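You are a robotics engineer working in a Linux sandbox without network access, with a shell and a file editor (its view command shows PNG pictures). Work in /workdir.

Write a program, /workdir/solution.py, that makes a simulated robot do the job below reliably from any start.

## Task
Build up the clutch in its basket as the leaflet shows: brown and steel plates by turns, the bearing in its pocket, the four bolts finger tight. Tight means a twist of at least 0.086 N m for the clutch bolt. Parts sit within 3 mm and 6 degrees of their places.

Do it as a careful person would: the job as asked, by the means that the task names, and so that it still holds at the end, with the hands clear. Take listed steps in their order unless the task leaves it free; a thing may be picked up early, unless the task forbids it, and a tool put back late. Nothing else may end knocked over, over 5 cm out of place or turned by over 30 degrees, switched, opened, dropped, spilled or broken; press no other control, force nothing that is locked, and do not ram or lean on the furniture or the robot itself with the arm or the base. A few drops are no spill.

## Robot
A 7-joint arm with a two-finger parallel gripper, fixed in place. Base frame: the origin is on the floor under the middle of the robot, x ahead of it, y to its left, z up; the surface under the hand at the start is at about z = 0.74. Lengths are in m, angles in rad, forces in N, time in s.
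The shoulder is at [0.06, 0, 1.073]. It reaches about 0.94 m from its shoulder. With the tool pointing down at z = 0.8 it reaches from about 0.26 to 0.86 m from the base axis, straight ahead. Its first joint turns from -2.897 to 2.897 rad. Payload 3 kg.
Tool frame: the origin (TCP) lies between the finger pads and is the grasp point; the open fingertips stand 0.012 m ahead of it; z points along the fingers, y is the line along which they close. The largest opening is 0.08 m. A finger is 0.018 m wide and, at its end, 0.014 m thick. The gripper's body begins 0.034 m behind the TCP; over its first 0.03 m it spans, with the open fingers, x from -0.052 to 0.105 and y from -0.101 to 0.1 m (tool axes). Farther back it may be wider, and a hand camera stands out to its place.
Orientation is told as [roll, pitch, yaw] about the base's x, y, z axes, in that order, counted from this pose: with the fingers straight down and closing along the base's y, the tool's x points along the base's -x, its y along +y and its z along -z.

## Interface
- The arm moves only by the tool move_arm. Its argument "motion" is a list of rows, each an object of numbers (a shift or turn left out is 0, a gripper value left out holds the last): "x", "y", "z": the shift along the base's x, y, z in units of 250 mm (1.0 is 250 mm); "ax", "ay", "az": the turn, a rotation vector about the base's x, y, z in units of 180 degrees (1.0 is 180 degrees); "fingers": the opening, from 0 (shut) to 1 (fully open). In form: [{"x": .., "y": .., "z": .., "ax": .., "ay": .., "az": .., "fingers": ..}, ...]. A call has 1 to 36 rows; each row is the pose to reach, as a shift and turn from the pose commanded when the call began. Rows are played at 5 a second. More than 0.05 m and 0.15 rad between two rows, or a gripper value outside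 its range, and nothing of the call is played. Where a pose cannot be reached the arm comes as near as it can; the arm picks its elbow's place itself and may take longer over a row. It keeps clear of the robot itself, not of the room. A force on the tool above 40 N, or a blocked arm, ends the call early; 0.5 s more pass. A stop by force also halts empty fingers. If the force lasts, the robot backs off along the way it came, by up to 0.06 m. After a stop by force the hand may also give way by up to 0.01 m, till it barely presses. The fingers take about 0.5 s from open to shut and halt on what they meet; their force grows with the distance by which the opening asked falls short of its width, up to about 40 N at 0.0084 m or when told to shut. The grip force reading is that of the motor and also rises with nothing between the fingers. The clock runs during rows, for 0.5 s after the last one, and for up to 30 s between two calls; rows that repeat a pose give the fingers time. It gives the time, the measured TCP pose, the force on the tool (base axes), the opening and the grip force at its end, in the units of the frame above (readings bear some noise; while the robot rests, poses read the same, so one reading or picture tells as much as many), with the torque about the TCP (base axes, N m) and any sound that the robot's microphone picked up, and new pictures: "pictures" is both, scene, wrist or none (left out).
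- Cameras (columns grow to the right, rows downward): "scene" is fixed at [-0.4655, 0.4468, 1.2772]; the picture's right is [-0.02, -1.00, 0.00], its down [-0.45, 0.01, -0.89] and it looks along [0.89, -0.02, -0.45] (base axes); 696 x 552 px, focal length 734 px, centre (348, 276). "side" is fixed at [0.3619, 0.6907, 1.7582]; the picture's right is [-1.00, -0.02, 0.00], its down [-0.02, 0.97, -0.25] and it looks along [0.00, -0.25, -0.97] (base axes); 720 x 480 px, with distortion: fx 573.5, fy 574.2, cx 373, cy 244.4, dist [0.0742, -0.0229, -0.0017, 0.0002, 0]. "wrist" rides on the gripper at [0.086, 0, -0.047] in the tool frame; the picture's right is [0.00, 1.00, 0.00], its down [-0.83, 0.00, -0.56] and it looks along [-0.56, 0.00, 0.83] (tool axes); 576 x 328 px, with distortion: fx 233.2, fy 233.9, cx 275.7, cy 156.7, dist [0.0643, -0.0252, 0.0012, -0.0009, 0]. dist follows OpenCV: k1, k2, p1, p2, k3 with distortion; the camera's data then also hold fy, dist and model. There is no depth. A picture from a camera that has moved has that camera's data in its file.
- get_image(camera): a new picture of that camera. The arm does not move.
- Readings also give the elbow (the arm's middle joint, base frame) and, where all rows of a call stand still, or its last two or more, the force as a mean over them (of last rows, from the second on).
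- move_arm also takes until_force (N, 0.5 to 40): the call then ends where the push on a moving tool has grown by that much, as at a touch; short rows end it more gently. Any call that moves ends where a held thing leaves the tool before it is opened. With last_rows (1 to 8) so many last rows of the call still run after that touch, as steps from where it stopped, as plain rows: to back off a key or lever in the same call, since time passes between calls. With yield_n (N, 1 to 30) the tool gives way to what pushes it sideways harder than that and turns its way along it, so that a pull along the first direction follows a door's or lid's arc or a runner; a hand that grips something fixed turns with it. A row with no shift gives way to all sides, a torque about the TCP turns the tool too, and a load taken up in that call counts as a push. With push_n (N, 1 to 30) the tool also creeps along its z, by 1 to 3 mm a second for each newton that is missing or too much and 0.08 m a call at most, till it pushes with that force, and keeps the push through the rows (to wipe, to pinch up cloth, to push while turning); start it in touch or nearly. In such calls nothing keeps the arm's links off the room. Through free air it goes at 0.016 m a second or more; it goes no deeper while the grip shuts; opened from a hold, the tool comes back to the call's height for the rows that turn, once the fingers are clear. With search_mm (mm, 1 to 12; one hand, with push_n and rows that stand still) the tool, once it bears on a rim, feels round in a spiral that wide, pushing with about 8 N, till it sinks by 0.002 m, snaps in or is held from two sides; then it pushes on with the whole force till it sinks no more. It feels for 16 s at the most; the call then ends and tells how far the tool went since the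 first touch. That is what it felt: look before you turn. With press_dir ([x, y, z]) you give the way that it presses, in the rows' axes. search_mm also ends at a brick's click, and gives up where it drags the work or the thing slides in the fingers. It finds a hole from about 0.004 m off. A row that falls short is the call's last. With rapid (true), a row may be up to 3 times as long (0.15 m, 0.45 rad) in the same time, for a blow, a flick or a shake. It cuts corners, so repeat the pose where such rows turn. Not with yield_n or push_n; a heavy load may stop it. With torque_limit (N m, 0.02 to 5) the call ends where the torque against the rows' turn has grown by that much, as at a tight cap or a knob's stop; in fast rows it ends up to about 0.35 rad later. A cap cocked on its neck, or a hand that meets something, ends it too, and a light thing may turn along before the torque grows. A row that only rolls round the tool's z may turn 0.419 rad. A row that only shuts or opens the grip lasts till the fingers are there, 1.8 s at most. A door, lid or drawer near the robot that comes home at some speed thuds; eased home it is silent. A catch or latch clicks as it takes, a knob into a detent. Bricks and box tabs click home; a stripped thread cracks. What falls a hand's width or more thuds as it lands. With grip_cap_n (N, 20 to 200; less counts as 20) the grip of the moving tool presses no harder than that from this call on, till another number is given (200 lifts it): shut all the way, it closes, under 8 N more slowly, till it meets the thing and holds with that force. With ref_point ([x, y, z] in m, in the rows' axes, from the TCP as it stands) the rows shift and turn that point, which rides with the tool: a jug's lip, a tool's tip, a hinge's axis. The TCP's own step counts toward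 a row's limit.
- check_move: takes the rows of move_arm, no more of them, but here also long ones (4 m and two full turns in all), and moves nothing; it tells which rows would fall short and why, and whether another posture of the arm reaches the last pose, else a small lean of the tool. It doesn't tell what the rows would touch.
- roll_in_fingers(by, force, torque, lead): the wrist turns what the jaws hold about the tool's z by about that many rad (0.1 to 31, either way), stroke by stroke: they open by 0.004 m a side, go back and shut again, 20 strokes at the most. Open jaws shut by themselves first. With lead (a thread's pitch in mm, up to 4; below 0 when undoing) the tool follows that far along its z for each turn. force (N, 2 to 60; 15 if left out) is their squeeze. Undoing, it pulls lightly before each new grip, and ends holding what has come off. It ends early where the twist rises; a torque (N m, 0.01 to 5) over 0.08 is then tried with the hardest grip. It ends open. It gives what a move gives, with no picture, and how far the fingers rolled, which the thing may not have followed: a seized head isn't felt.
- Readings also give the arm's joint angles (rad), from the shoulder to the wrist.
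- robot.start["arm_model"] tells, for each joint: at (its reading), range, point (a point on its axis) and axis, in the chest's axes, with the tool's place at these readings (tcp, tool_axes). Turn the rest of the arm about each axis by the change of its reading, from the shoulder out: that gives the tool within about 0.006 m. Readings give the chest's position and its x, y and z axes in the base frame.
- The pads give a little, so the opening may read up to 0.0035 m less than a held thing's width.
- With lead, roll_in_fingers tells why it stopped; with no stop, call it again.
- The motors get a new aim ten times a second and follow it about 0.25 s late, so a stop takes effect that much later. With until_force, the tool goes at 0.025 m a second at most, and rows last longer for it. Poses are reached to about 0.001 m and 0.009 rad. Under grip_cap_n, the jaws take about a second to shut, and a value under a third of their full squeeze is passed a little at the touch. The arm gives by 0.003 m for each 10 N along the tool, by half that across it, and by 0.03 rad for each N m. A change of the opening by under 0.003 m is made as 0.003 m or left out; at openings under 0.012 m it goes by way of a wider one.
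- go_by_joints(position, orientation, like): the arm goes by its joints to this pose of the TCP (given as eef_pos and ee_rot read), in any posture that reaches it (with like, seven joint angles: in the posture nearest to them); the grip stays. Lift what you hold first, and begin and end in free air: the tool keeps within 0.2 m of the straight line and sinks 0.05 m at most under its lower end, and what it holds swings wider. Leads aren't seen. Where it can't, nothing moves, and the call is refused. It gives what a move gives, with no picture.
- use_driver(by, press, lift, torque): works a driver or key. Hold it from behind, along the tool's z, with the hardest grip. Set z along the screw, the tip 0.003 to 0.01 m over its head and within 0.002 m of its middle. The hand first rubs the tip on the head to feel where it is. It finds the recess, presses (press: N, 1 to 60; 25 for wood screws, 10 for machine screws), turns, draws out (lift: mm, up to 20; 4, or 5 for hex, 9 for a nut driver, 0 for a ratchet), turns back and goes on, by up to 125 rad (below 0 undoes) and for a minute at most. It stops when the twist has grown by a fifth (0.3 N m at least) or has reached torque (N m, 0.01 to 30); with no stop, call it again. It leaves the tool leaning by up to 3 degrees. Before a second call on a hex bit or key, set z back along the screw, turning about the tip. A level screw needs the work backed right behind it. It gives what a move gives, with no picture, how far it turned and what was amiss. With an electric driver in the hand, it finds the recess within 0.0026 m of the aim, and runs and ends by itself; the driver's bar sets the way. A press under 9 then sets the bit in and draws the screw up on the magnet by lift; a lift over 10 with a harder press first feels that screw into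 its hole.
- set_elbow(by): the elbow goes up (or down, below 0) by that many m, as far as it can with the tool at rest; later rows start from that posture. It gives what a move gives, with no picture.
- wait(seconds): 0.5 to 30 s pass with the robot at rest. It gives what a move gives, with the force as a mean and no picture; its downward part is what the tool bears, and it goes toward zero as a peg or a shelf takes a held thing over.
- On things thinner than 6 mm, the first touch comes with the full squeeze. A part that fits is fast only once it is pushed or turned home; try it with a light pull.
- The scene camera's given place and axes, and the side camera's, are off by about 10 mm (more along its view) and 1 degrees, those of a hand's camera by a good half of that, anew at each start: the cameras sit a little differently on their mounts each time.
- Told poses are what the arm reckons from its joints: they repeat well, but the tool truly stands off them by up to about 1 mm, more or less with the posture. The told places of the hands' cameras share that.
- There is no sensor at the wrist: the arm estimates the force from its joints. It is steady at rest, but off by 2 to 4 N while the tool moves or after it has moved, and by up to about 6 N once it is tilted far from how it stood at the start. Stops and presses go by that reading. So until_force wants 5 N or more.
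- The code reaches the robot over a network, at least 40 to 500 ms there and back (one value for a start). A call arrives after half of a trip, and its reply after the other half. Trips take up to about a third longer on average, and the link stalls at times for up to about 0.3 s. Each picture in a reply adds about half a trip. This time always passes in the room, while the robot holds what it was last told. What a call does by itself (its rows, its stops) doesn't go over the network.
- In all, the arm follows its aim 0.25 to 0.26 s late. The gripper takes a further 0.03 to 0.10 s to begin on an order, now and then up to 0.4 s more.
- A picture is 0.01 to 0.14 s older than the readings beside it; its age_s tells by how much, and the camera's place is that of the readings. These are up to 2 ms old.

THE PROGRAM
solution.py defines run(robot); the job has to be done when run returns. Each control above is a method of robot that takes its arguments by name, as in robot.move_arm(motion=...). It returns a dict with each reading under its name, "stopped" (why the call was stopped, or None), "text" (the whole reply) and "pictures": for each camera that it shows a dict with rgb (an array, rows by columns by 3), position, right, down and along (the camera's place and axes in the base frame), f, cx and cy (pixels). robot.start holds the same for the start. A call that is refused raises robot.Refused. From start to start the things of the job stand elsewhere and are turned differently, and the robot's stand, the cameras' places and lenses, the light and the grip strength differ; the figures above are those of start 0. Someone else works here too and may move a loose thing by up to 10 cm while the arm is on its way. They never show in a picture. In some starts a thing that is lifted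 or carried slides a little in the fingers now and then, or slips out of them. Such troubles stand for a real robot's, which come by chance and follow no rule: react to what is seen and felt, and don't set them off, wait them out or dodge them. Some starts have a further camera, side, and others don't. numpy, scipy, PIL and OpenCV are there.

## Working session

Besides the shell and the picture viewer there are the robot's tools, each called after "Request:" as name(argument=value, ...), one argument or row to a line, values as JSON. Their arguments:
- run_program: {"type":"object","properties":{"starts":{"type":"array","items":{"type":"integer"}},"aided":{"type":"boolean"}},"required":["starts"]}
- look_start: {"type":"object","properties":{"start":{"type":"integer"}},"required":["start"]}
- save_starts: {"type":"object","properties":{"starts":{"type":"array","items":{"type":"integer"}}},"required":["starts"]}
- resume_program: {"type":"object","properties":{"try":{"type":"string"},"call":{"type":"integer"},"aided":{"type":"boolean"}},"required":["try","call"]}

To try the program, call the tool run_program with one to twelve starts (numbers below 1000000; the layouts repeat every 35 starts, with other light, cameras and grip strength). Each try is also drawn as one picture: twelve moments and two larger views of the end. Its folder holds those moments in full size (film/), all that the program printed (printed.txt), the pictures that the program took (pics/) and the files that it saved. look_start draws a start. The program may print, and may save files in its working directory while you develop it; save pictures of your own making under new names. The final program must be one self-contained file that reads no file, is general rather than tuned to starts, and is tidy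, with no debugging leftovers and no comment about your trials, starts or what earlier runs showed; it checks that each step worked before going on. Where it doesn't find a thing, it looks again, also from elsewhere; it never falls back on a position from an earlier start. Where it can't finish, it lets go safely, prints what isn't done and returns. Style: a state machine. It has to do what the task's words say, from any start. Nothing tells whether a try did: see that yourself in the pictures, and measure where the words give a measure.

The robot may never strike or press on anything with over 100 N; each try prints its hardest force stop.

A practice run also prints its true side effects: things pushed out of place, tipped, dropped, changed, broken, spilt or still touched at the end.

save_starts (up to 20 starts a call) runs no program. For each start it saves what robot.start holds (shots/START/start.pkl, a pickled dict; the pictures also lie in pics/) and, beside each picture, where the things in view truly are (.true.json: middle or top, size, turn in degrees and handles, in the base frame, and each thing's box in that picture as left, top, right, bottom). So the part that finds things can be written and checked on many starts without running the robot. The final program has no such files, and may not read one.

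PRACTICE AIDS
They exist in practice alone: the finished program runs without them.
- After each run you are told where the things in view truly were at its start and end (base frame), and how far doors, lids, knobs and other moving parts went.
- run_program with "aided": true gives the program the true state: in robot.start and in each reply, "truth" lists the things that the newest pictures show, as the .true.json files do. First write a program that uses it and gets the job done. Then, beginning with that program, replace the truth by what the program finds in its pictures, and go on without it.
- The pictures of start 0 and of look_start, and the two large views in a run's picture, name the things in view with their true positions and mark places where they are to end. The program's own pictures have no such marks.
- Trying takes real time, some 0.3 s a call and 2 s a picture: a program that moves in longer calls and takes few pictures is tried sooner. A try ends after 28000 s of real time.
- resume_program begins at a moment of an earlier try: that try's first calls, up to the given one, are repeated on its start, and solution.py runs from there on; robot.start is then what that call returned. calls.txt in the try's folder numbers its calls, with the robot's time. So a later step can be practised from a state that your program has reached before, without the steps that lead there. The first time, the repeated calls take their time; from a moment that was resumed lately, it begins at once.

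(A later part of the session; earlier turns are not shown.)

```bash
cd /workdir/dev; cat src/a_geometry.py src/b_shapes.py src/c_parts.py
```

```text
"""Builds up the clutch in its basket, in the order of the leaflet.

The hand camera finds the parts by their colours and measures them by fitting
outline models to the edges in its pictures.  A state machine takes each part
through the same states: find, pick, check the hold, fit, verify.
"""
import contextlib
import itertools
from dataclasses import dataclass, field

import cv2
import numpy as np
from scipy import ndimage
from scipy.optimize import least_squares
from scipy.spatial.transform import Rotation

MM = 0.001
DEG = np.pi / 180
X, Y, Z = np.eye(3)


# ---------------------------------------------------------------- geometry

def turn(vector):
    return Rotation.from_rotvec(vector).as_matrix()


def turn_vector(matrix):
    return Rotation.from_matrix(matrix).as_rotvec()


def length(vector):
    return np.linalg.norm(vector, axis=-1)


def unit(vector):
    return vector / np.maximum(length(vector), 1e-12)[..., None]


def wrap(angle, period=2 * np.pi):
    return (angle + period / 2) % period - period / 2


def heading(vector):
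    return np.arctan2(vector[1], vector[0])


def level(angle):
    """Level unit vector(s) with the given heading."""
    return np.stack([np.cos(angle), np.sin(angle), np.zeros_like(angle)], axis=-1)


def angle_between(a, b):
    return np.arctan2(length(np.cross(a, b)), np.dot(a, b))


def swing(a, b):
    """The shortest rotation that takes direction a to direction b."""
    return turn(unit(np.cross(a, b)) * angle_between(a, b))


def apart(a, b):
    """Distance as seen from above."""
    return length((np.asarray(a) - b)[..., :2])


class Pose:
    """A rigid placement.  pose @ pose chains them, pose(points) places points."""

    def __init__(self, p=(0, 0, 0), R=np.eye(3)):
        self.p = np.array(p, float)
        self.R = np.array(R, float)

    def __matmul__(self, other):
        return Pose(self(other.p), self.R @ other.R)

    def __call__(self, points):
        return np.asarray(points) @ self.R.T + self.p

    def inverse(self):
        return Pose(-self.R.T @ self.p, self.R.T)

    def shifted(self, shift):
        return Pose(self.p + shift, self.R)

    def nudged(self, step):
        return Pose(self.p + step[:3], turn(step[3:]) @ self.R)

    def spun(self, angle):
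        """Turned about its own z axis."""
        return Pose(self.p, self.R @ turn(Z * angle))

    def step_from(self, other):
        return np.r_[self.p - other.p, turn_vector(self.R @ other.R.T)]

    @property
    def axis(self):
        return self.R[:, 2]

    @property
    def yaw(self):
        return heading(self.R[:, 0])

    @property
    def tilt(self):
        return angle_between(self.axis, Z)


def flat_pose(p, yaw=0.0):
    return Pose(p, turn(Z * yaw))


def hand_turn(yaw, lean=0.0):
    """Tool axes: fingers down, the camera facing `yaw`; lean > 0 raises the camera."""
    return turn(Z * yaw) @ np.diag([-1.0, 1.0, -1.0]) @ turn(Y * lean)


class Solid:
    """A convex body, as the planes that bound it."""

    def __init__(self, normals, offsets):
        self.normals, self.offsets = np.asarray(normals, float), np.asarray(offsets, float)

    def placed(self, pose):
        normals = self.normals @ pose.R.T
        return Solid(normals, self.offsets + normals @ pose.p)

    def distance(self, points):
        """A lower bound of the points' distance; negative inside."""
        return (points @ self.normals.T - self.offsets).max(axis=-1)

    def hides(self, points, eye):
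        height = points @ self.normals.T - self.offsets + 0.3 * MM
        rate = (eye - points) @ self.normals.T
        crossing = -height / np.where(np.abs(rate) < 1e-12, 1e-12, rate)
        enter = np.where(rate < 0, crossing, 0).max(axis=1)
        leave = np.where(rate >= 0, crossing, 1).min(axis=1)
        return np.maximum(enter, 0) < leave


def prism(radius, bottom, top, centre=(0, 0, 0), sides=16):
    normals = level(np.arange(sides) * 2 * np.pi / sides)
    return Solid(np.vstack([normals, Z, -Z]), np.r_[radius + normals @ centre, top, -bottom])


def block(low, high):
    return Solid(np.vstack([np.eye(3), -np.eye(3)]), np.r_[high, -np.array(low)])


def arc(radius, centre=(0, 0, 0), start=0.0, end=2 * np.pi, count=24):
    """Points and outward normals of an arc; it runs clockwise round a hole."""
    radial = level(start + (end - start) * (np.arange(count) + 0.5) / count)
    return np.stack([centre + radius * radial, np.sign(end - start) * radial], axis=1)


def hole(radius, centre=(0, 0, 0), count=16):
    return arc(radius, centre, 2 * np.pi, 0.0, count)


def line(a, b, count=4):
    """Points and outward normals of a straight edge that has the body on its left."""
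    a, b = np.r_[a, 0], np.r_[b, 0]
    points = a + np.outer((np.arange(count) + 1) / (count + 1), b - a)
    return np.stack([points, np.tile(unit(np.cross(b - a, Z)), (count, 1))], axis=1)


def mirrored(*curves):
    curve = np.concatenate(curves)
    return np.concatenate([curve, curve * [1, -1, 1]])


def repeated(times, *curves):
    curve = np.concatenate(curves)
    return np.concatenate([curve @ turn(Z * 2 * np.pi * k / times).T for k in range(times)])


class Shape:
    """The edges of a thing in its own axes.

    rims are (curve, height, facing): edges between a side and a face that looks
    up (1) or down (-1).  barrels are (centre, radius, bottom, top): cylinders,
    whose outline depends on where they are seen from.  solids hide edges.
    Without creases, only the silhouette counts.
    """

    def __init__(self, rims, barrels=(), solids=(), creases=True):
        self.points = np.concatenate([curve[:, 0] + Z * z for curve, z, _ in rims])
        self.sides = np.concatenate([curve[:, 1] for curve, _, _ in rims])
        self.faces = np.concatenate([np.tile(Z * up, (len(curve), 1)) for curve, _, up in rims])
        self.barrels, self.solids, self.creases = barrels, solids, creases

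    def outline(self, eye):
        """Edge points seen from `eye`, their tangents, and their way out of the body."""
        side_seen = np.sum((eye - self.points) * self.sides, axis=1) > 0
        face_seen = np.sum((eye - self.points) * self.faces, axis=1) > 0
        seen = side_seen | face_seen if self.creases else side_seen ^ face_seen
        points, tangents = [self.points[seen]], [np.cross(Z, self.sides[seen])]
        outward = [((self.sides + self.faces) * (side_seen ^ face_seen)[:, None])[seen]]
        for centre, radius, bottom, top in self.barrels:
            if apart(eye, centre) > radius:
                spread = np.arccos(radius / apart(eye, centre))
                for radial in level(heading(eye - centre) + np.array([-spread, spread])):
                    heights = np.linspace(bottom, top, 10)[1:-1]
                    points.append(centre + radius * radial + np.outer(heights, Z))
                    tangents.append(np.tile(Z, (len(heights), 1)))
                    outward.append(np.tile(radial, (len(heights), 1)))
        points, tangents, outward = map(np.concatenate, (points, tangents, outward))
        seen = np.ones(len(points), bool)
        for solid in self.solids:
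            seen &= ~solid.hides(points, eye)
            if not self.creases:
                seen &= ~solid.hides(points, 2 * points - eye)
        return points[seen], tangents[seen], outward[seen]


# ------------------------------------------------------- the clutch's parts

POSTS = 25 * MM * level((45 + 90 * np.arange(4)) * DEG)
POST_RADIUS, POST_TOP = 5 * MM, 78.4 * MM
WALL_TOP, BEARING_TOP = 50 * MM, 85 * MM
BASE_HALF = 61.7 * MM
BOLT_TIP, BOLT_FLANGE, BOLT_TOP = -12.3 * MM, 1.5 * MM, 10.5 * MM   # from under the flange
ORIGIN = np.zeros(3)


def basket_shape():
    sides = repeated(4, mirrored(line((BASE_HALF, 20 * MM), (BASE_HALF, BASE_HALF), 10)))
    heads = repeated(4, arc(3.8 * MM, (54 * MM, 54 * MM, 0), count=8))
    walls = repeated(8, arc(51.1 * MM, start=12.5 * DEG, end=32.5 * DEG, count=7))
    tops = repeated(4, arc(POST_RADIUS, POSTS[0], count=14), hole(3.03 * MM, POSTS[0], 12))
    wall = block((0.0445, -0.0115, 0.02), (0.0495, 0.0115, 0.0495))
    solids = [prism(0.058, 0.008, 0.018), prism(0.0495, 0.018, 0.021), prism(0.031, 0.02, 0.04)]
    solids += [prism(4.5 * MM, 0.04, POST_TOP, post, 8) for post in POSTS]
    solids += [wall.placed(flat_pose(ORIGIN, (22.5 + 45 * k) * DEG)) for k in range(8)]
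    rims = [(sides, 7.5 * MM, 1), (heads, 11.2 * MM, 1), (walls, WALL_TOP, 1),
            (walls, 19 * MM, -1), (tops, POST_TOP, 1)]
    return Shape(rims, [(post, POST_RADIUS, 0.052, POST_TOP) for post in POSTS], solids)


def brown_plate_shape():
    return Shape([(repeated(
        8, arc(45.8 * MM, start=11 * DEG, end=34 * DEG, count=6),
        arc(33.4 * MM, start=45 * DEG, end=0, count=7),
        line((51.4 * MM, -6.9 * MM), (51.4 * MM, 6.9 * MM)),
        mirrored(line((46 * MM, -6.9 * MM), (51 * MM, -6.9 * MM), 3))), 0, 1)])


def steel_plate_shape():
    return Shape([(repeated(
        8, arc(45 * MM, end=45 * DEG, count=9),
        arc(33.7 * MM, start=35.5 * DEG, end=9.5 * DEG, count=5),
        line((30.2 * MM, 3.65 * MM), (30.2 * MM, -3.65 * MM), 3),
        mirrored(line((30.3 * MM, -3.65 * MM), (32.8 * MM, -3.65 * MM), 3))), 0, 1)])


def pressure_plate_shape():
    face = np.r_[arc(45.2 * MM, count=60), repeated(4, hole(5.5 * MM, POSTS[0]))]
    boss = np.r_[arc(12 * MM), hole(7 * MM)]
    return Shape([(face, 0, 1), (boss, 13.1 * MM, 1)], solids=[prism(11.3 * MM, 0, 13 * MM)])


def lifter_shape():
    end = 24.9 * MM * X
    arm = np.r_[arc(9.6 * MM, end, -90 * DEG, 90 * DEG, 10), hole(5.4 * MM, end, 12),
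                mirrored(line((16 * MM, -9.6 * MM), (25 * MM, -9.6 * MM), 3))]
    face = repeated(4, arm @ turn(Z * 45 * DEG).T, arc(17.6 * MM, start=-0.2, end=0.2, count=3))
    return Shape([(np.r_[face, hole(13.2 * MM)], 0, 1), (hole(8.7 * MM), -4.2 * MM, 1)])


def bearing_shape():
    return Shape([(np.r_[arc(12.8 * MM), hole(10.7 * MM, count=24), arc(7.5 * MM, count=16),
                         hole(4.7 * MM)], 0, 1)])


def spring_shape():
    outer, inner = arc(8.2 * MM), hole(6.2 * MM)
    rims = [(np.r_[outer, inner], 11 * MM * up, up) for up in (1, -1)]
    return Shape(rims, [(ORIGIN, 8.27 * MM, -12 * MM, 12 * MM)], [prism(7.8 * MM, -0.011, 0.011)])


def bolt_shape():
    head, flange, shank = 6.6 * MM, 7.5 * MM, 2.9 * MM
    rims = [(arc(head), BOLT_TOP, 1), (arc(flange), BOLT_FLANGE - 0.5 * MM, 1),
            (arc(flange), 0, -1), (arc(2.3 * MM, count=12), BOLT_TIP, -1)]
    barrels = [(ORIGIN, head, BOLT_FLANGE, BOLT_TOP), (ORIGIN, shank, BOLT_TIP, 0)]
    solids = [prism(radius - 0.2 * MM, low, high) for _, radius, low, high in barrels]
    return Shape(rims, barrels, solids + [prism(flange - 0.3 * MM, 0, BOLT_FLANGE)], creases=False)


BASKET = basket_shape()
BASKET_FOOT = [block((-0.062, -0.062, -1), (0.062, 0.062, 0.008)), prism(0.0595, -1, 0.0195),
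               *(prism(4.5 * MM, -1, 0.0115, 3.055 * post, 6) for post in POSTS)]
BASKET_BULK = [*BASKET_FOOT, prism(0.052, -1, WALL_TOP), prism(0.035, -1, 0.09)]
```

```bash
cd /workdir/dev; cat src/d_vision.py src/e_kinds.py
```

```text
# ------------------------------------------------------------------ seeing

FINGERTIP = 12 * MM                # ahead of the TCP
FINGER_WIDTH, FINGER_THICKNESS = 18 * MM, 14 * MM
FINGER_SECTIONS = MM * np.array([  # z, half width, inner and outer face beyond the opening
    [12, 9, 0, 14], [-8, 9, 0, 15], [-8, 9, 7, 16], [-26, 10.5, 17, 26], [-36, 10.5, 12, 26]])
EDGE_CHANNELS = np.array([[1 / 3, 1 / 3, 1 / 3], [1.0, -1.0, 0.0], [0.0, -1.0, 1.0]])


def finger_sections(opening, side):
    """Corners of the cross sections of a finger, in tool axes."""
    return np.array([[[x, side * (opening / 2 + y), z] for x in (-half, half) for y in faces]
                     for z, half, *faces in FINGER_SECTIONS])


def ramp(value, none, full):
    return np.clip((value - none) / (full - none), 0, 1)


def bench_colour(rgb):
    """Log colour of the green bench in a picture: the reference for all other colours."""
    log = np.log(cv2.blur(rgb, (5, 5))[::3, ::3].reshape(-1, 3) + 4)
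    over_red, over_blue = log[:, 1] - log[:, 0], log[:, 1] - log[:, 2]
    green = (over_red + over_blue > 0.3) & (over_red > 0.1) & (over_blue > 0)
    return np.median(log[green] if green.sum() > 50 else log, axis=0)


class Colours:
    """How far (0 to 1) pixels have each of the colours that occur on the bench."""

    def __init__(self, rgb, reference):
        log = np.log(np.maximum(rgb, 0) + 4) - reference
        self.r, self.b = log[..., 0] - log[..., 1], log[..., 2] - log[..., 1]
        self.light = log[..., 1]

    def green(self):
        return ramp(np.hypot(self.r, self.b), 0.2, 0.1)

    def blue(self):
        return ramp(self.b - 0.8 * self.r, 0.05, 0.18) * ramp(self.b, 0.14, 0.24)

    def grey(self):
        neutral = ramp(np.hypot(self.r - 0.27, self.b - 0.15), 0.2, 0.09)
        return neutral * ramp(self.light, -0.55, -0.3)

    def black(self):
        return ramp(self.light, -0.15, -0.5) * ramp(np.abs(self.r - 0.32), 0.27, 0.14) \
            * ramp(np.abs(self.b - 0.14), 0.24, 0.12)

    def gold(self):
        return ramp(-self.b - 1.3 * self.r, -0.36, -0.22) * ramp(self.r, 0.12, 0.22)

    def wood(self):
        return ramp(self.r - self.b, 0.25, 0.42) * ramp(self.r, 1.05, 0.9) * (1 - self.gold())

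    def brown(self):
        return self.wood() * ramp(self.r - 0.3 * self.light, 0.4, 0.55)

    def red(self):
        return ramp(self.r + self.b, 0.55, 0.95)


class View:
    """A picture of the hand camera, with the pose and opening of the hand."""

    def __init__(self, picture, tool, opening, mount):
        self.rgb = picture["rgb"].astype(np.float32)
        self.smooth = cv2.GaussianBlur(self.rgb, (0, 0), 0.6)
        self.reference = bench_colour(self.rgb)
        self.focal = np.array([picture["f"], picture.get("fy", picture["f"])])
        self.centre = np.array([picture["cx"], picture["cy"]])
        self.distortion = np.array(picture.get("dist", np.zeros(5)), float)
        self.tool, self.opening = tool, opening
        self.set_mount(mount)

    def set_mount(self, mount):
        self.camera = self.tool @ mount
        covered = np.zeros(self.rgb.shape[:2], np.uint8)
        for side in (-1, 1):
            corners = self.project(self.tool(finger_sections(self.opening, side)))
            for pair in zip(corners, corners[1:]):
                hull = cv2.convexHull(np.vstack(pair).round().astype(np.int32))
                cv2.fillConvexPoly(covered, hull, 1)
        covered[[0, -1]] = covered[:, [0, -1]] = 1
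        self.clear = 1 - cv2.dilate(covered, np.ones((5, 5), np.uint8))

    def project(self, points):
        local = (points - self.camera.p) @ self.camera.R
        depth = np.maximum(local[..., 2], 1e-4)
        x, y = local[..., 0] / depth, local[..., 1] / depth
        k1, k2, p1, p2, k3 = self.distortion
        r2 = np.minimum(x * x + y * y, 2.6)
        gain = 1 + r2 * (k1 + r2 * (k2 + r2 * k3)) + 2 * np.clip(p1 * y + p2 * x, -0.1, 0.1)
        pixels = np.stack([x * gain + p2 * r2, y * gain + p1 * r2], axis=-1) * self.focal
        return np.clip(pixels + self.centre, -9999, 9999)

    def sample(self, image, pixels, method=cv2.INTER_LINEAR):
        grid = pixels.reshape(-1, *pixels.shape[-2:]).astype(np.float32)
        return cv2.remap(image, grid, None, method).reshape(pixels.shape[:-1] + image.shape[2:])

    def shows(self, pixels):
        return self.sample(self.clear, pixels, cv2.INTER_NEAREST) > 0

    def colours_at(self, points):
        """The colours seen towards points of the room, and which points are in view."""
        pixels = self.project(points)
        return Colours(self.sample(self.smooth, pixels), self.reference), self.shows(pixels)


@dataclass
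class Edges:
    """Model points paired with the picture edges found beside them."""
    view: View
    points: np.ndarray
    normals: np.ndarray
    targets: np.ndarray
    weights: np.ndarray

    def errors(self, pose):
        return np.sum((self.targets - self.view.project(pose(self.points))) * self.normals, axis=1)

    def slopes(self, pose):
        """How far each point moves across its edge for a nudge of the pose."""
        camera, points = self.view.camera, pose(self.points)
        local = (points - camera.p) @ camera.R
        along = -np.sum(self.normals * local[:, :2], axis=1) / local[:, 2]
        shift = np.c_[self.normals, along] * (self.view.focal[0] / local[:, 2:]) @ camera.R.T
        return np.c_[shift, np.cross(points - pose.p, shift)]


def seen_outline(view, shape, pose, covers=()):
    """The outline that a view can show: model points, pixels, normals, which bound the body."""
    points, tangents, outward = shape.outline(pose.inverse()(view.camera.p))
    pixels = view.project(pose(points))
    along = view.project(pose(points + tangents * 1e-4)) - pixels
    normals = unit(along[:, ::-1] * [1, -1])
    way_out = np.sum((view.project(pose(points + outward * 1e-4)) - pixels) * normals, axis=1)
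    normals[way_out < 0] *= -1
    seen = view.shows(pixels)
    for solid in covers:
        seen &= ~solid.hides(pose(points), view.camera.p)
    return points[seen], pixels[seen], normals[seen], way_out[seen] != 0


def find_edges(view, shape, pose, reach, covers=(), colour=None):
    """Looks up to `reach` pixels across the outline for the most fitting edges."""
    points, pixels, normals, bounding = seen_outline(view, shape, pose, covers)
    if not len(points):
        return Edges(view, points, normals, pixels, np.zeros(0))
    steps = np.arange(-reach - 1.5, reach + 1.6, 0.5)
    across = pixels[:, None] + steps[:, None] * normals[:, None]
    along = (normals[:, ::-1] * [1, -1])[:, None]
    profile = sum(view.sample(view.smooth, across + k * along) for k in (-1, 0, 1)) / 3
    brightness = profile.mean(axis=(1, 2))[:, None] + 20
    rise = length((profile[:, 3:-1] - profile[:, 1:-3]) @ EDGE_CHANNELS.T) / brightness
    before, peak, after = rise[:, :-2], rise[:, 1:-1], rise[:, 2:]
    merit = np.where((peak >= before) & (peak > after), peak ** 2 / (peak ** 2 + 0.06 ** 2), 0)
    if colour is not None:
        likeness = colour(Colours(profile, view.reference))
        drop = likeness[:, :-6] - likeness[:, 6:]
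        merit[bounding] *= np.clip(0.15 + 3 * drop[bounding], 0, 1)
    best = np.argmax(merit * np.exp(-0.5 * (steps[3:-3] / reach) ** 2), axis=1)
    chosen = np.arange(len(points)), best
    bend = np.minimum(before[chosen] - 2 * peak[chosen] + after[chosen], -1e-9)
    offset = steps[3:-3][best] + np.clip(0.25 * (before[chosen] - after[chosen]) / bend, -0.5, 0.5)
    return Edges(view, points, normals, pixels + offset[:, None] * normals, merit[chosen])


@dataclass
class Fit:
    pose: Pose
    quality: float            # share of the visible outline that lies on edges
    count: int                # outline points in view
    information: np.ndarray   # inverse covariance of the pose, from the pictures alone


def spread(xy, z, tilt, yaw):
    """Uncertainty of a pose, in mm and degrees."""
    return np.array([xy * MM, xy * MM, z * MM, tilt * DEG, tilt * DEG, yaw * DEG])


def fit_shape(views, shape, guess, doubt, reaches=(5, 3, 2, 1.5), covers=(), colour=None):
    """Moves a shape from `guess`, which is uncertain by `doubt`, onto the edges in the views."""
    pose, prior = guess, np.diag(doubt ** -2.0)
    for reach in reaches:
        found = [find_edges(view, shape, pose, reach, covers, colour) for view in views]
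        merits = np.concatenate([edges.weights for edges in found])
        for tolerance in reach * np.array([1.0, 0.6, 0.4, 0.4]):
            errors = np.concatenate([edges.errors(pose) for edges in found])
            slopes = np.concatenate([edges.slopes(pose) for edges in found])
            weights = merits / (1 + (errors / tolerance) ** 2) ** 2 / (0.5 * reach) ** 2
            information = slopes.T @ (slopes * weights[:, None])
            pull = slopes.T @ (weights * errors) - prior @ pose.step_from(guess)
            pose = pose.nudged(np.linalg.solve(information + prior, pull))
    quality = np.sum(merits * np.exp(-0.5 * (errors / 0.7) ** 2)) / max(len(merits), 20)
    return Fit(pose, float(quality), len(merits), information)


def best_fit(views, shape, guesses, doubt, *options, **named):
    fits = [fit_shape(views, shape, guess, doubt, *options, **named) for guess in guesses]
    return max(fits, key=lambda fit: fit.quality)


def slide_onto_edges(view, shape, guess, reach, covers=()):
    """Shifts a pose across the view, by up to `reach` pixels, to where its outline fits best."""
    _, pixels, normals, _ = seen_outline(view, shape, guess, covers)
    if not len(pixels):
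        return guess
    channels = np.log(cv2.GaussianBlur(view.rgb, (0, 0), 1.2) + 20) @ EDGE_CHANNELS.T
    slopes = [slope.astype(np.float32) for slope in np.gradient(channels, axis=(1, 0))]
    steps = np.arange(-reach, reach + 0.1, 1.5)
    shifts = np.array(list(itertools.product(steps, steps)))
    rise = length(sum(view.sample(slope, shifts[:, None] + pixels) * normals[:, [axis]]
                      for axis, slope in enumerate(slopes)))
    best = shifts[np.argmax(np.mean(rise / (rise + 0.04), axis=1))]
    depth = view.camera.inverse()(guess(shape.points.mean(axis=0)))[2]
    return guess.shifted(view.camera.R[:, :2] @ (best / view.focal * depth))


class Plan:
    """A level grid of points in the room, on which pictures are compared with stencils."""

    def __init__(self, frame, half_x, half_y, cell):
        self.frame, self.cell = frame, cell
        self.local = self.grid(half_x, half_y)
        self.points = frame(self.local)

    def grid(self, *halves):
        x, y = (np.arange(-round(h / self.cell), round(h / self.cell) + 1) for h in halves)
        return np.stack(np.broadcast_arrays(x[:, None], y, 0), axis=-1) * self.cell

    def means(self, values, weights, stencil):
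        """The weighted mean of `values` under a stencil, for each place of its middle."""
        kernel = (stencil / stencil.sum()).astype(np.float32)
        total, weight = (cv2.filter2D(layer.astype(np.float32), -1, kernel,
                                      borderType=cv2.BORDER_CONSTANT)
                         for layer in (values * weights, weights))
        return total / np.maximum(weight, 0.6)


def find_basket(view, height):
    """The best place for a square blue base under a round grey body, and how well it fits."""
    plan = Plan(flat_pose([*view.tool.p[:2], height + 7 * MM]), 0.45, 0.45, 2.5 * MM)
    colours, seen = view.colours_at(plan.points)
    blue, green = colours.blue(), colours.green()
    patch = plan.grid(0.11, 0.11)
    body = plan.means(np.maximum(colours.grey(), colours.black()), seen, length(patch) < 0.055)
    best = 0.0, None
    for yaw in np.arange(0, 90, 3) * DEG:
        square = np.abs(patch @ turn(Z * yaw)).max(axis=-1) - BASE_HALF
        corners = plan.means(blue - green, seen, (square < 0) & (length(patch) > 0.063))
        border = plan.means(green - blue, seen, (square > 0) & (square < 10 * MM))
        score = body * np.maximum(corners, 0) * np.maximum(border, 0)
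        if score.max() > best[0]:
            place = plan.points.reshape(-1, 3)[score.argmax()]
            best = float(score.max()), flat_pose([*place[:2], height], yaw)
    return best


def solve_mount(views, fits, mount, basket, told):
    """The camera's mount and the basket's pose that explain the fits of several views best."""
    seen = [view.camera.inverse() @ fit.pose for view, fit in zip(views, fits)]
    arm_noise = np.diag(spread(0.3, 0.3, 0.08, 0.08) ** 2)
    scales = [np.linalg.cholesky(np.linalg.inv(np.linalg.inv(fit.information) + arm_noise)).T
              for fit in fits]

    def errors(step):
        trial_mount, trial_basket = mount.nudged(step[:6]), basket.nudged(step[6:])
        terms = [scale @ (view.tool @ trial_mount @ pose).step_from(trial_basket)
                 for view, pose, scale in zip(views, seen, scales)]
        return np.concatenate([*terms, trial_mount.step_from(told) / spread(6, 6, 0.7, 0.7),
                               trial_basket.axis[:2] / (0.03 * DEG)])

    step = least_squares(errors, np.zeros(12), x_scale=MM, loss="soft_l1", f_scale=2.0).x
    basket = basket.nudged(step[6:])
    return mount.nudged(step[:6]), flat_pose(basket.p, basket.yaw)


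# ---------------------------------------------------------- kinds of parts

@dataclass(eq=False)
class Kind:
    """How a kind of part looks and how it is held.  Heights count from its shape's origin."""
    name: str
    shape: Shape
    colour: object     # of the ring that it shows from above
    symmetry: int      # how many of its turns are alike; 0 if it is round
    quality: float     # the least with which a fit counts as this part
    inner: float       # radii of that ring
    radius: float
    foot: float        # how far down it reaches
    tips: float        # the height of the fingertips that hold it
    width: float       # the opening at which they meet it
    room: float        # the opening with which they pass it

    @property
    def ring(self):
        """Whether it is held from inside."""
        return self.room < self.width

    @property
    def shut(self):
        """The opening to ask for in order to hold it."""
        return 50 * MM if self.ring else 0

    @property
    def slender(self):
        """Whether it can lie on its side."""
        return self.radius < 10 * MM

    @property
    def body_colour(self):
        """The colour that tells its outline from other edges, if it has such a one."""
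        return self.colour if self.slender else None


def kind_of_part(*traits, **sizes):
    return Kind(*traits, **{name: size * MM for name, size in sizes.items()})


BROWN = kind_of_part("brown plate", brown_plate_shape(), Colours.brown, 8, 0.5,
                     inner=33.4, radius=45.8, foot=3, tips=-5.5, width=41.1, room=31)
STEEL = kind_of_part("steel plate", steel_plate_shape(), Colours.grey, 8, 0.56,
                     inner=33, radius=45, foot=2, tips=-5.5, width=34.6, room=26)
PRESSURE = kind_of_part("pressure plate", pressure_plate_shape(), Colours.grey, 4, 0.56,
                        inner=0, radius=45, foot=5, tips=6, width=23, room=34)
SPRING = kind_of_part("spring", spring_shape(), Colours.red, 0, 0.4,
                      inner=0, radius=8.3, foot=12, tips=3, width=15.8, room=25)
LIFTER = kind_of_part("lifter plate", lifter_shape(), Colours.gold, 4, 0.6,
                      inner=0, radius=33, foot=6, tips=-5, width=42.9, room=54)
BEARING = kind_of_part("bearing", bearing_shape(), Colours.grey, 0, 0.55,
                       inner=0, radius=13, foot=10, tips=-4.5, width=24.7, room=34)
BOLT = kind_of_part("bolt", bolt_shape(), Colours.black, 0, 0.32,
                    inner=0, radius=7, foot=12.3, tips=6.5, width=11.5, room=22)


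@dataclass(eq=False)
class Seat:
    """Where a part goes, in the basket's axes."""
    kind: Kind
    place: np.ndarray    # of its origin
    guided: float        # from this height down it is guided and may be let go
    floor: float         # the fingers have to stay above this

    @property
    def obstacles(self):
        return [*BASKET_FOOT, prism(0.052, -1, min(self.floor, WALL_TOP)),
                prism(0.035, -1, self.floor), *(prism(POST_RADIUS, -1, POST_TOP, p, 8) for p in POSTS)]


def seat_for(kind, height, guided, floor, post=ORIGIN):
    return Seat(kind, post + Z * height * MM, guided * MM, floor * MM)


SEATS = [    # in the leaflet's order
    *(seat_for(STEEL if k % 2 else BROWN, 29.6 + 2.5 * k - 0.5 * (k % 2), 52, 43) for k in range(7)),
    seat_for(PRESSURE, 49.4, 77, 50),
    *(seat_for(SPRING, 61.3, 83, 62.3, post) for post in POSTS),
    seat_for(LIFTER, 79, 81.5, 62.3),
    seat_for(BEARING, 85, 87, 78.5),
    *(seat_for(BOLT, 78.4, 87, 84.5, post) for post in POSTS[[0, 2, 1, 3]])]
BORE = seat_for(BOLT, 85, 94.5, 89)      # the bearing's bore, in which a bolt is stood upright
```

```bash
cd /workdir/dev; cat src/f_arm.py src/g_bench.py
```

```text
# ------------------------------------------------------------------ moving

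SHOULDER = np.array([0.06, 0.0, 1.073])
UPPER_ARM, FOREARM, FOREARM_SET, ARM_REACH = 0.327, 0.393, 12 * DEG, 0.712
WRIST_BEHIND, WRIST_ASIDE = 0.207, 0.088
TWIST_RANGE = -108 * DEG, 198 * DEG     # of the hand's yaw against the arm's heading
MAX_ROWS = 36
OPEN = 0.08
TOUCH = 8.0                             # N


class Setback(Exception):
    """A step did not work; the state machine decides how to go on."""


def box_points(*spans, gap=12 * MM):
    axes = [np.linspace(a, b, int(np.ceil(abs(b - a) / gap)) + 1) for a, b in spans]
    return np.array(list(itertools.product(*axes)))


HAND_BODY = np.vstack([
    box_points((-0.022, 0.022), (-0.102, 0.102), (-0.035, -0.035)),
    box_points((-0.03, 0.03), (-0.104, 0.104), (-0.07, -0.12), gap=0.03),
    box_points((-0.052, -0.052), (-0.02, 0.02), (-0.052, -0.09), gap=0.02),
    box_points((0.098, 0.098), (-0.017, 0.017), (-0.046, -0.046)),
    box_points((0.078, 0.115), (-0.017, 0.017), (-0.062, -0.085), gap=0.02),
    *(arc(0.055, Z * z, count=12)[:, 0] for z in (-0.13, -0.18, -0.23, -0.28))])


def finger_points(opening):
    points = []
    for side in (-1, 1):
        sections = finger_sections(opening, side)
        shares = np.linspace(0, 1, 4)
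        weights = np.array([np.kron([1 - u, u], [1 - v, v]) for u in shares for v in shares])
        for a, b in zip(sections, sections[1:]):
            points += [weights @ (a + share * (b - a)) for share in (0, 0.33, 0.67)]
    return np.vstack(points)


def bearing_of(point):
    """The heading of the arm when it reaches for a point."""
    return heading(point - SHOULDER)


def twist_of(pose):
    """The hand's yaw against the arm's heading, counted as the last joint has to turn it."""
    upright = swing(pose.axis, -Z) @ pose.R
    middle = np.mean(TWIST_RANGE)
    return wrap(heading(-upright[:, 0]) - bearing_of(pose.p) - middle) + middle


def within_reach(pose, spare=0.0):
    """Whether the arm can take a pose; with reach to spare, its wrist is also well bent."""
    flange = pose.p - WRIST_BEHIND * pose.axis - SHOULDER
    wrist = flange - WRIST_ASIDE * unit(flange - (flange @ pose.axis) * pose.axis)
    span = length(wrist)
    if not (0.22 + 3 * spare < span < ARM_REACH - spare and TWIST_RANGE[0] < twist_of(pose) < TWIST_RANGE[1]):
        return False
    dip = FOREARM_SET - np.arcsin(wrist[2] / span) \
        + np.arccos((FOREARM ** 2 + span ** 2 - UPPER_ARM ** 2) / (2 * FOREARM * span))
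    _, sideways, up = pose.axis @ turn(Z * heading(wrist)) @ turn(Y * dip)
    if spare:
        return np.hypot(sideways, up) > 0.25 and up < 0.3 * abs(sideways)
    return up < 0.3 * abs(sideways) + 0.25


def route(start, goal):
    """Poses on the straight way to a goal, turning the way that the last joint allows."""
    twists = np.array([twist_of(start), twist_of(goal)])
    yaws = twists + np.unwrap([bearing_of(start.p), bearing_of(goal.p)])
    leans = np.array([turn_vector(swing(-Z, pose.axis)) for pose in (start, goal)])
    sweep = np.hypot(yaws[1] - yaws[0], length(leans[1] - leans[0]))
    count = int(np.ceil(max(sweep / 0.13, length(goal.p - start.p) / 0.025, 1)))
    blends = [np.array([1 - k / count, k / count]) for k in range(1, count + 1)]
    return [Pose(w @ [start.p, goal.p], turn(w @ leans) @ hand_turn(w @ yaws)) for w in blends]


def pieces(start, goal, step):
    """Poses on the straight way to a goal, `step` apart at most."""
    whole = goal.step_from(start)
    count = int(np.ceil(max(length(whole[:3]) / step, length(whole[3:]) / 0.13, 1) - 1e-6))
    return [start.nudged(whole * k / count) for k in range(1, count + 1)]


def rows_through(start, poses):
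    """Poses as rows of a call, whose turns go on past half a turn without a jump."""
    rows, turned = [], np.zeros(3)
    for pose in poses:
        shift, short = np.split(pose.step_from(start), 2)
        turned = min(short, short - 2 * np.pi * unit(short), key=lambda way: length(way - turned))
        values = np.r_[shift / 0.25, turned / np.pi].tolist()
        rows.append(dict(zip(("x", "y", "z", "ax", "ay", "az"), values)))
    return rows


class Arm:
    """The robot's controls.  `aim` and `asked` were ordered, `pose` and `opening` are read."""

    def __init__(self, robot):
        self.robot = robot
        self.note(robot.start)
        self.aim, self.asked = self.pose, self.opening
        camera = robot.start["pictures"]["wrist"]
        axes = Rotation.from_matrix(np.transpose([camera[k] for k in ("right", "down", "along")]))
        self.mount = self.pose.inverse() @ Pose(camera["position"], axes.as_matrix())

    def note(self, reply):
        self.reply = reply
        turned = Rotation.from_euler("xyz", reply["ee_rot"]).as_matrix()
        self.pose = Pose(reply["eef_pos"], turned @ hand_turn(0))
        self.force = np.array(reply["ft_force"])
        self.opening = reply["gripper_width"]
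        return reply

    def call(self, control, **arguments):
        """Uses a control that leaves the arm where it sees fit."""
        self.note(getattr(self.robot, control)(**arguments))
        self.aim = self.pose
        return self.reply

    def can_follow(self, poses):
        sparse = poses[::-len(poses) // MAX_ROWS][::-1]
        try:
            reply = self.robot.check_move(motion=rows_through(self.aim, sparse))
        except self.robot.Refused:
            return False
        return "would fall short" not in reply

    def play(self, poses, opening=None, **options):
        """Plays poses as rows; tells why it stopped early, if it did."""
        while poses:
            rows = rows_through(self.aim, poses[:MAX_ROWS])
            if opening is not None:
                self.asked = opening
                rows = [dict(row, fingers=float(np.clip(opening / OPEN, 0, 1))) for row in rows]
            self.note(self.robot.move_arm(motion=rows, **options))
            self.aim, poses = poses[len(rows) - 1], poses[len(rows):]
            if self.reply["stopped"]:
                self.aim = self.pose
                return self.reply["stopped"]
        return None

    def move(self, goal, step=0.04, rest=0, **options):
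        return self.play(pieces(self.aim, goal, step) + [goal] * rest, **options)

    def set_fingers(self, opening):
        """Sets the fingers, once more if a stop has halted them."""
        if self.play([self.aim] * 2, opening) and self.play([self.aim] * 2, opening):
            raise Setback(f"the fingers were stopped: {self.reply['stopped']}")

    def roll(self, angle, opening):
        """Sets the fingers and then turns the hand about its own axis."""
        angles = np.linspace(0, angle, int(np.ceil(abs(angle) / 0.38)) + 1)
        return self.play([self.aim.spun(a) for a in (*angles, angle)], opening)

    def settle_at(self, goal):
        """Gets as close to a pose as the motors' steps of 1 mm and half a degree allow."""
        grain = np.repeat([MM, 0.5 * DEG], 3)
        for _ in range(3):
            steps = goal.step_from(self.pose) / grain
            if np.abs(steps).max() < 0.62:
                break
            if self.move(self.aim.nudged(np.round(steps) * grain), rest=3):
                raise Setback(f"the hand met something: {self.reply['stopped']}")

    def feel_for_hole(self):
        """Presses down lightly and feels round till what is held sinks in."""
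        self.play([self.aim] * 3, push_n=8, search_mm=3, press_dir=[0, 0, -1])
        self.aim = self.pose

    def view(self, in_hand=False):
        """A picture of the hand camera, in the room's axes or in the tool's."""
        picture = self.robot.get_image(camera="wrist")["pictures"]["wrist"]
        return View(picture, Pose() if in_hand else self.pose, self.opening, self.mount)


# --------------------------------------------------------------- the bench

BENCH_HALF = 0.3                   # of the area around the basket that holds the parts
CLUTTER = 27 * MM                  # no rack or loose part stands higher
BOLT_RACK_TOP = 15.5 * MM
NO_POINTS = np.zeros((0, 3))
CALIBRATION_VIEWS = [(0.2, 0, 0), (0.15, -90, 0), (0.15, 0, 0), (0.16, 0, -0.3),   # distance,
                     (0.15, 90, 0), (0.125, 90, 0.55), (0.15, 180, 0)]             # twist, lean


class Bench:
    """What is known of the work place.  Its axes are the basket's, x away from the robot."""

    def __init__(self, basket):
        self.overview, self.views = [], []     # pictures of all of it, and the latest ones
        self.front, self.back = -BENCH_HALF, 0.19
        self.place(basket)

    def place(self, basket):
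        self.basket, self.height = basket, basket.p[2]
        self.bulk = [solid.placed(basket) for solid in BASKET_BULK]
        self.covers = [solid.placed(basket) for solid in BASKET.solids]

    def holds(self, points):
        x, y, _ = np.moveaxis(self.basket.inverse()(points), -1, 0)
        return (x > self.front + 0.006) & (x < self.back - 0.004) & (np.abs(y) < BENCH_HALF)

    def distance(self, points, solids=None):
        """How far points are from the basket and from the leaflet that leans at the back."""
        x, _, z = np.moveaxis(self.basket.inverse()(points), -1, 0)
        from_leaflet = (self.back - x) * np.cos(20 * DEG) + z * np.sin(20 * DEG)
        return np.min([from_leaflet] + [s.distance(points) for s in solids or self.bulk], axis=0)

    def clearance(self, points):
        """How far points are from everything that stands or may stand on the bench."""
        return np.minimum(self.distance(points), points[..., 2] - self.height - CLUTTER)

    def emptiness(self, points, views=None):
        """How surely points lie in free air: a picture shows bench or a low rack behind them."""
        over_racks = points[..., 2] > self.height + BOLT_RACK_TOP + 1.5 * MM
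        looks = [view.colours_at(points) for view in views or self.overview + self.views]
        return np.max([seen * np.maximum(colours.green(), colours.wood() * over_racks)
                       for colours, seen in looks], axis=0)

    def find_ends(self):
        """Where the bare bench ends: at its edge in front and at the leaflet behind."""
        plan = Plan(self.basket, BENCH_HALF, 0.15, 2 * MM)
        x, bare = plan.local[:, 0, 0], self.emptiness(plan.points).mean(axis=1) > 0.25
        ends = ~bare & (np.abs(x) > 0.1)
        self.front, self.back = x[ends & (x < 0)].max(initial=x[0]), x[ends & (x > 0)].min(initial=x[-1])


class Pilot:
    """Takes the hand across the bench, clear of everything on it, and looks at things."""

    def __init__(self, arm, bench):
        self.arm, self.bench = arm, bench
        self.load = NO_POINTS     # points of what is held, in tool axes

    def bulk(self, opening):
        return np.vstack([HAND_BODY, finger_points(opening)[::3], self.load])

    def overfly(self, way, points):
        """Raises the poses of a way as far as they need; None if that is not enough."""
        lifts = np.arange(0, 0.13, 0.008)
        heights = []
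        for pose in way:
            clear = self.bench.clearance(pose(points) + lifts[:, None, None] * Z).min(axis=1) > 0.008
            if not clear.any():
                return None
            heights.append(pose.p[2] + lifts[clear.argmax()])
        rows = np.arange(len(way))
        fall = 0.015 * np.maximum(np.abs(rows - rows[:, None]) - 2, 0)
        heights = np.max(heights - fall, axis=1)
        return [Pose([*pose.p[:2], z], pose.R) for pose, z in zip(way, heights)]

    def path_to(self, goal, opening, drop=0.0):
        """Up, across and down to a goal: straight, or else turning over the bench's middle.

        From the goal, the arm has to be able to go further down by `drop`.
        """
        start, points = self.arm.aim, self.bulk(max(opening, self.arm.opening))
        middle = self.bench.basket([-0.04, self.bench.basket.inverse()(goal.p)[1] / 2, 0.14])
        turning = [Pose(middle, turn(Z * (bearing_of(middle) - bearing_of(end.p)))
                        @ swing(end.axis, -Z) @ end.R) for end in (start, goal)]
        for stops in ([start, goal], [start, *turning, goal]):
            way = [start] + [pose for a, b in zip(stops, stops[1:]) for pose in route(a, b)]
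            way = self.overfly(way, points)
            if way is not None:
                stops = [start, *way, goal]
                step = 0.02 if len(self.load) else 0.04
                path = [pose for a, b in zip(stops, stops[1:]) if length(b.step_from(a)) > 1e-6
                        for pose in pieces(a, b, step)] or [goal]
                if self.arm.can_follow(path + [goal.shifted(-Z * drop)]):
                    return path
        return None

    def follow(self, path, opening):
        if self.arm.play(path + path[-1:] * 3, opening):
            raise Setback(f"the arm was stopped on its way: {self.arm.reply['stopped']}")
        self.arm.aim = self.arm.pose

    def approach(self, goal, drop, opening=None):
        """Goes to `drop` above a pose, with the fingers as given or unchanged."""
        path = self.path_to(goal.shifted(Z * drop), opening or 0, drop)
        if path is None:
            raise Setback("no clear way leads to where the hand has to go")
        self.follow(path, opening)

    def lower(self, drop):
        """Goes straight down till it touches something; tells how far short it stopped."""
        goal = self.arm.aim.shifted(-Z * drop)
        self.arm.move(goal, 3 * MM, rest=2, until_force=TOUCH)
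        return self.arm.pose.p[2] - goal.p[2]

    def rise(self, lift):
        if self.arm.move(self.arm.aim.shifted(Z * lift), 0.01, rest=1):
            raise Setback(f"the hand was stopped on its way up: {self.arm.reply['stopped']}")

    def withdraw(self):
        """Goes straight up till the hand is free to open and to move off."""
        free = self.overfly([self.arm.pose], self.bulk(OPEN))
        self.rise(max(free[0].p[2] - self.arm.pose.p[2], 0.015) if free else 0.1)

    def straighten(self):
        """Brings the arm back to its usual posture if its shoulder has wound itself round."""
        if abs(self.arm.reply["joint angles"][2]) > 1.4:
            middle = bearing_of(self.bench.basket.p)
            high = Pose(SHOULDER + 0.42 * level(middle), hand_turn(middle))
            self.approach(high, 0.0)
            self.arm.call("go_by_joints", position=high.p.tolist(), orientation=[0.0, 0.0, middle],
                          like=[middle, *self.arm.robot.start["joint angles"][1:6], 0.0])

    def viewpoints(self, target, distance, others, steep):
        """Poses that show a target, the best first: near, and unlike the other views."""
        mount, now, points = self.arm.mount, self.arm.aim, self.bulk(OPEN)
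        choices = []
        for twist, lean, far in itertools.product(np.arange(-90, 181, 45) * DEG, (0, 0.3, 0.55),
                                                  (1, 1.25, 1.5)):
            R = hand_turn(bearing_of(target) + twist, lean)
            pose = Pose(target - R @ mount(Z * distance * far), R)
            camera = pose @ mount
            if within_reach(pose, 0.005) and self.bench.clearance(pose(points)).min() > 0.01:
                likeness = [angle_between(camera.axis, unit(target - v.camera.p)) for v in others]
                hidden = any(s.hides(target[None], camera.p)[0] for s in self.bench.bulk
                             if s.distance(target) > 0)
                cost = (0.15 * abs(twist_of(pose) - twist_of(now)) + 2 * (far - 1) + 3 * hidden
                        + (1.5 * (0.55 - lean) if steep else 0.3 * lean)
                        + 2 * max(0.75 - min(likeness, default=1), 0))
                choices.append((cost, pose))
        return [pose for _, pose in sorted(choices, key=lambda choice: choice[0])]

    def look(self, target, distance=0.14, others=(), steep=False):
        for pose in self.viewpoints(target, distance, others, steep)[:12]:
            path = self.path_to(pose, OPEN)
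            if path is not None:
                self.follow(path, OPEN)
                return self.snap()
        raise Setback("no viewpoint is within reach")

    def snap(self):
        view = self.arm.view()
        self.bench.views = self.bench.views[-7:] + [view]
        return view

    def survey(self, closely):
        """Takes pictures of the whole bench, from other sides than the last time."""
        rows, distance = ((-0.16, -0.03, 0.1), 0.18) if closely else ((-0.13, 0.09), 0.23)
        across = np.linspace(1, -1, 4) * 0.22 if closely else np.linspace(1, -1, 3) * 0.18
        stations = [(x, y * (-1) ** k, 0) for k, x in enumerate(rows) for y in across]
        self.bench.overview = [self.look(point, distance, self.bench.overview, steep=True)
                               for point in self.bench.basket(stations)]
        self.bench.views = []
        self.bench.find_ends()


def spot_basket(arm, height):
    """Yields likely poses of the basket, from the first picture and then from other places."""
    view = View(arm.robot.start["pictures"]["wrist"], arm.pose, arm.opening, arm.mount)
    first = bearing_of(arm.pose.p)
    for offset, reach in itertools.product((0, 0.4, -0.4, 0.8, -0.8), (0.55, 0.68)):
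        score, basket = find_basket(view, height)
        if score > 0.15:
            quarters = np.round((bearing_of(basket.p) - basket.yaw) / (90 * DEG))
            yield basket.spun(quarters * 90 * DEG)
        place = [*SHOULDER[:2], height + 0.3] + reach * level(first + offset)
        goal = Pose(place, hand_turn(first + offset))
        arm.move(Pose([*arm.aim.p[:2], place[2]], arm.aim.R))
        arm.play(route(arm.aim, goal) + [goal] * 3)
        view = arm.view()


def measure_basket(arm, basket):
    """The basket's exact pose, which also calibrates the camera; None if it is not there."""
    told, views, fits = arm.mount, [], []
    for tried, (distance, twist, lean) in enumerate(CALIBRATION_VIEWS):
        if tried - len(views) > 2:
            arm.mount = told
            return None
        R = hand_turn(bearing_of(basket.p) + twist * DEG, lean)
        goal = Pose(basket(Z * 0.035) - R @ arm.mount(Z * distance), R)
        arm.play(route(arm.aim, goal) + [goal] * 3, OPEN)
        view = arm.view()
        depths, reach = ((-12, 0, 12), 36) if len(views) < 3 else ((0,), 12)
        guesses = [slide_onto_edges(view, BASKET, basket.shifted(view.camera.axis * depth * MM), reach)
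                   for depth in depths]
        fit = best_fit([view], BASKET, guesses, spread(6, 6, 1, 2), (7, 5, 3, 2, 1.5))
        if fit.quality > 0.35:
            views, fits = views + [view], fits + [fit]
            arm.mount, basket = solve_mount(views, fits, arm.mount, basket, told)
    return basket
```

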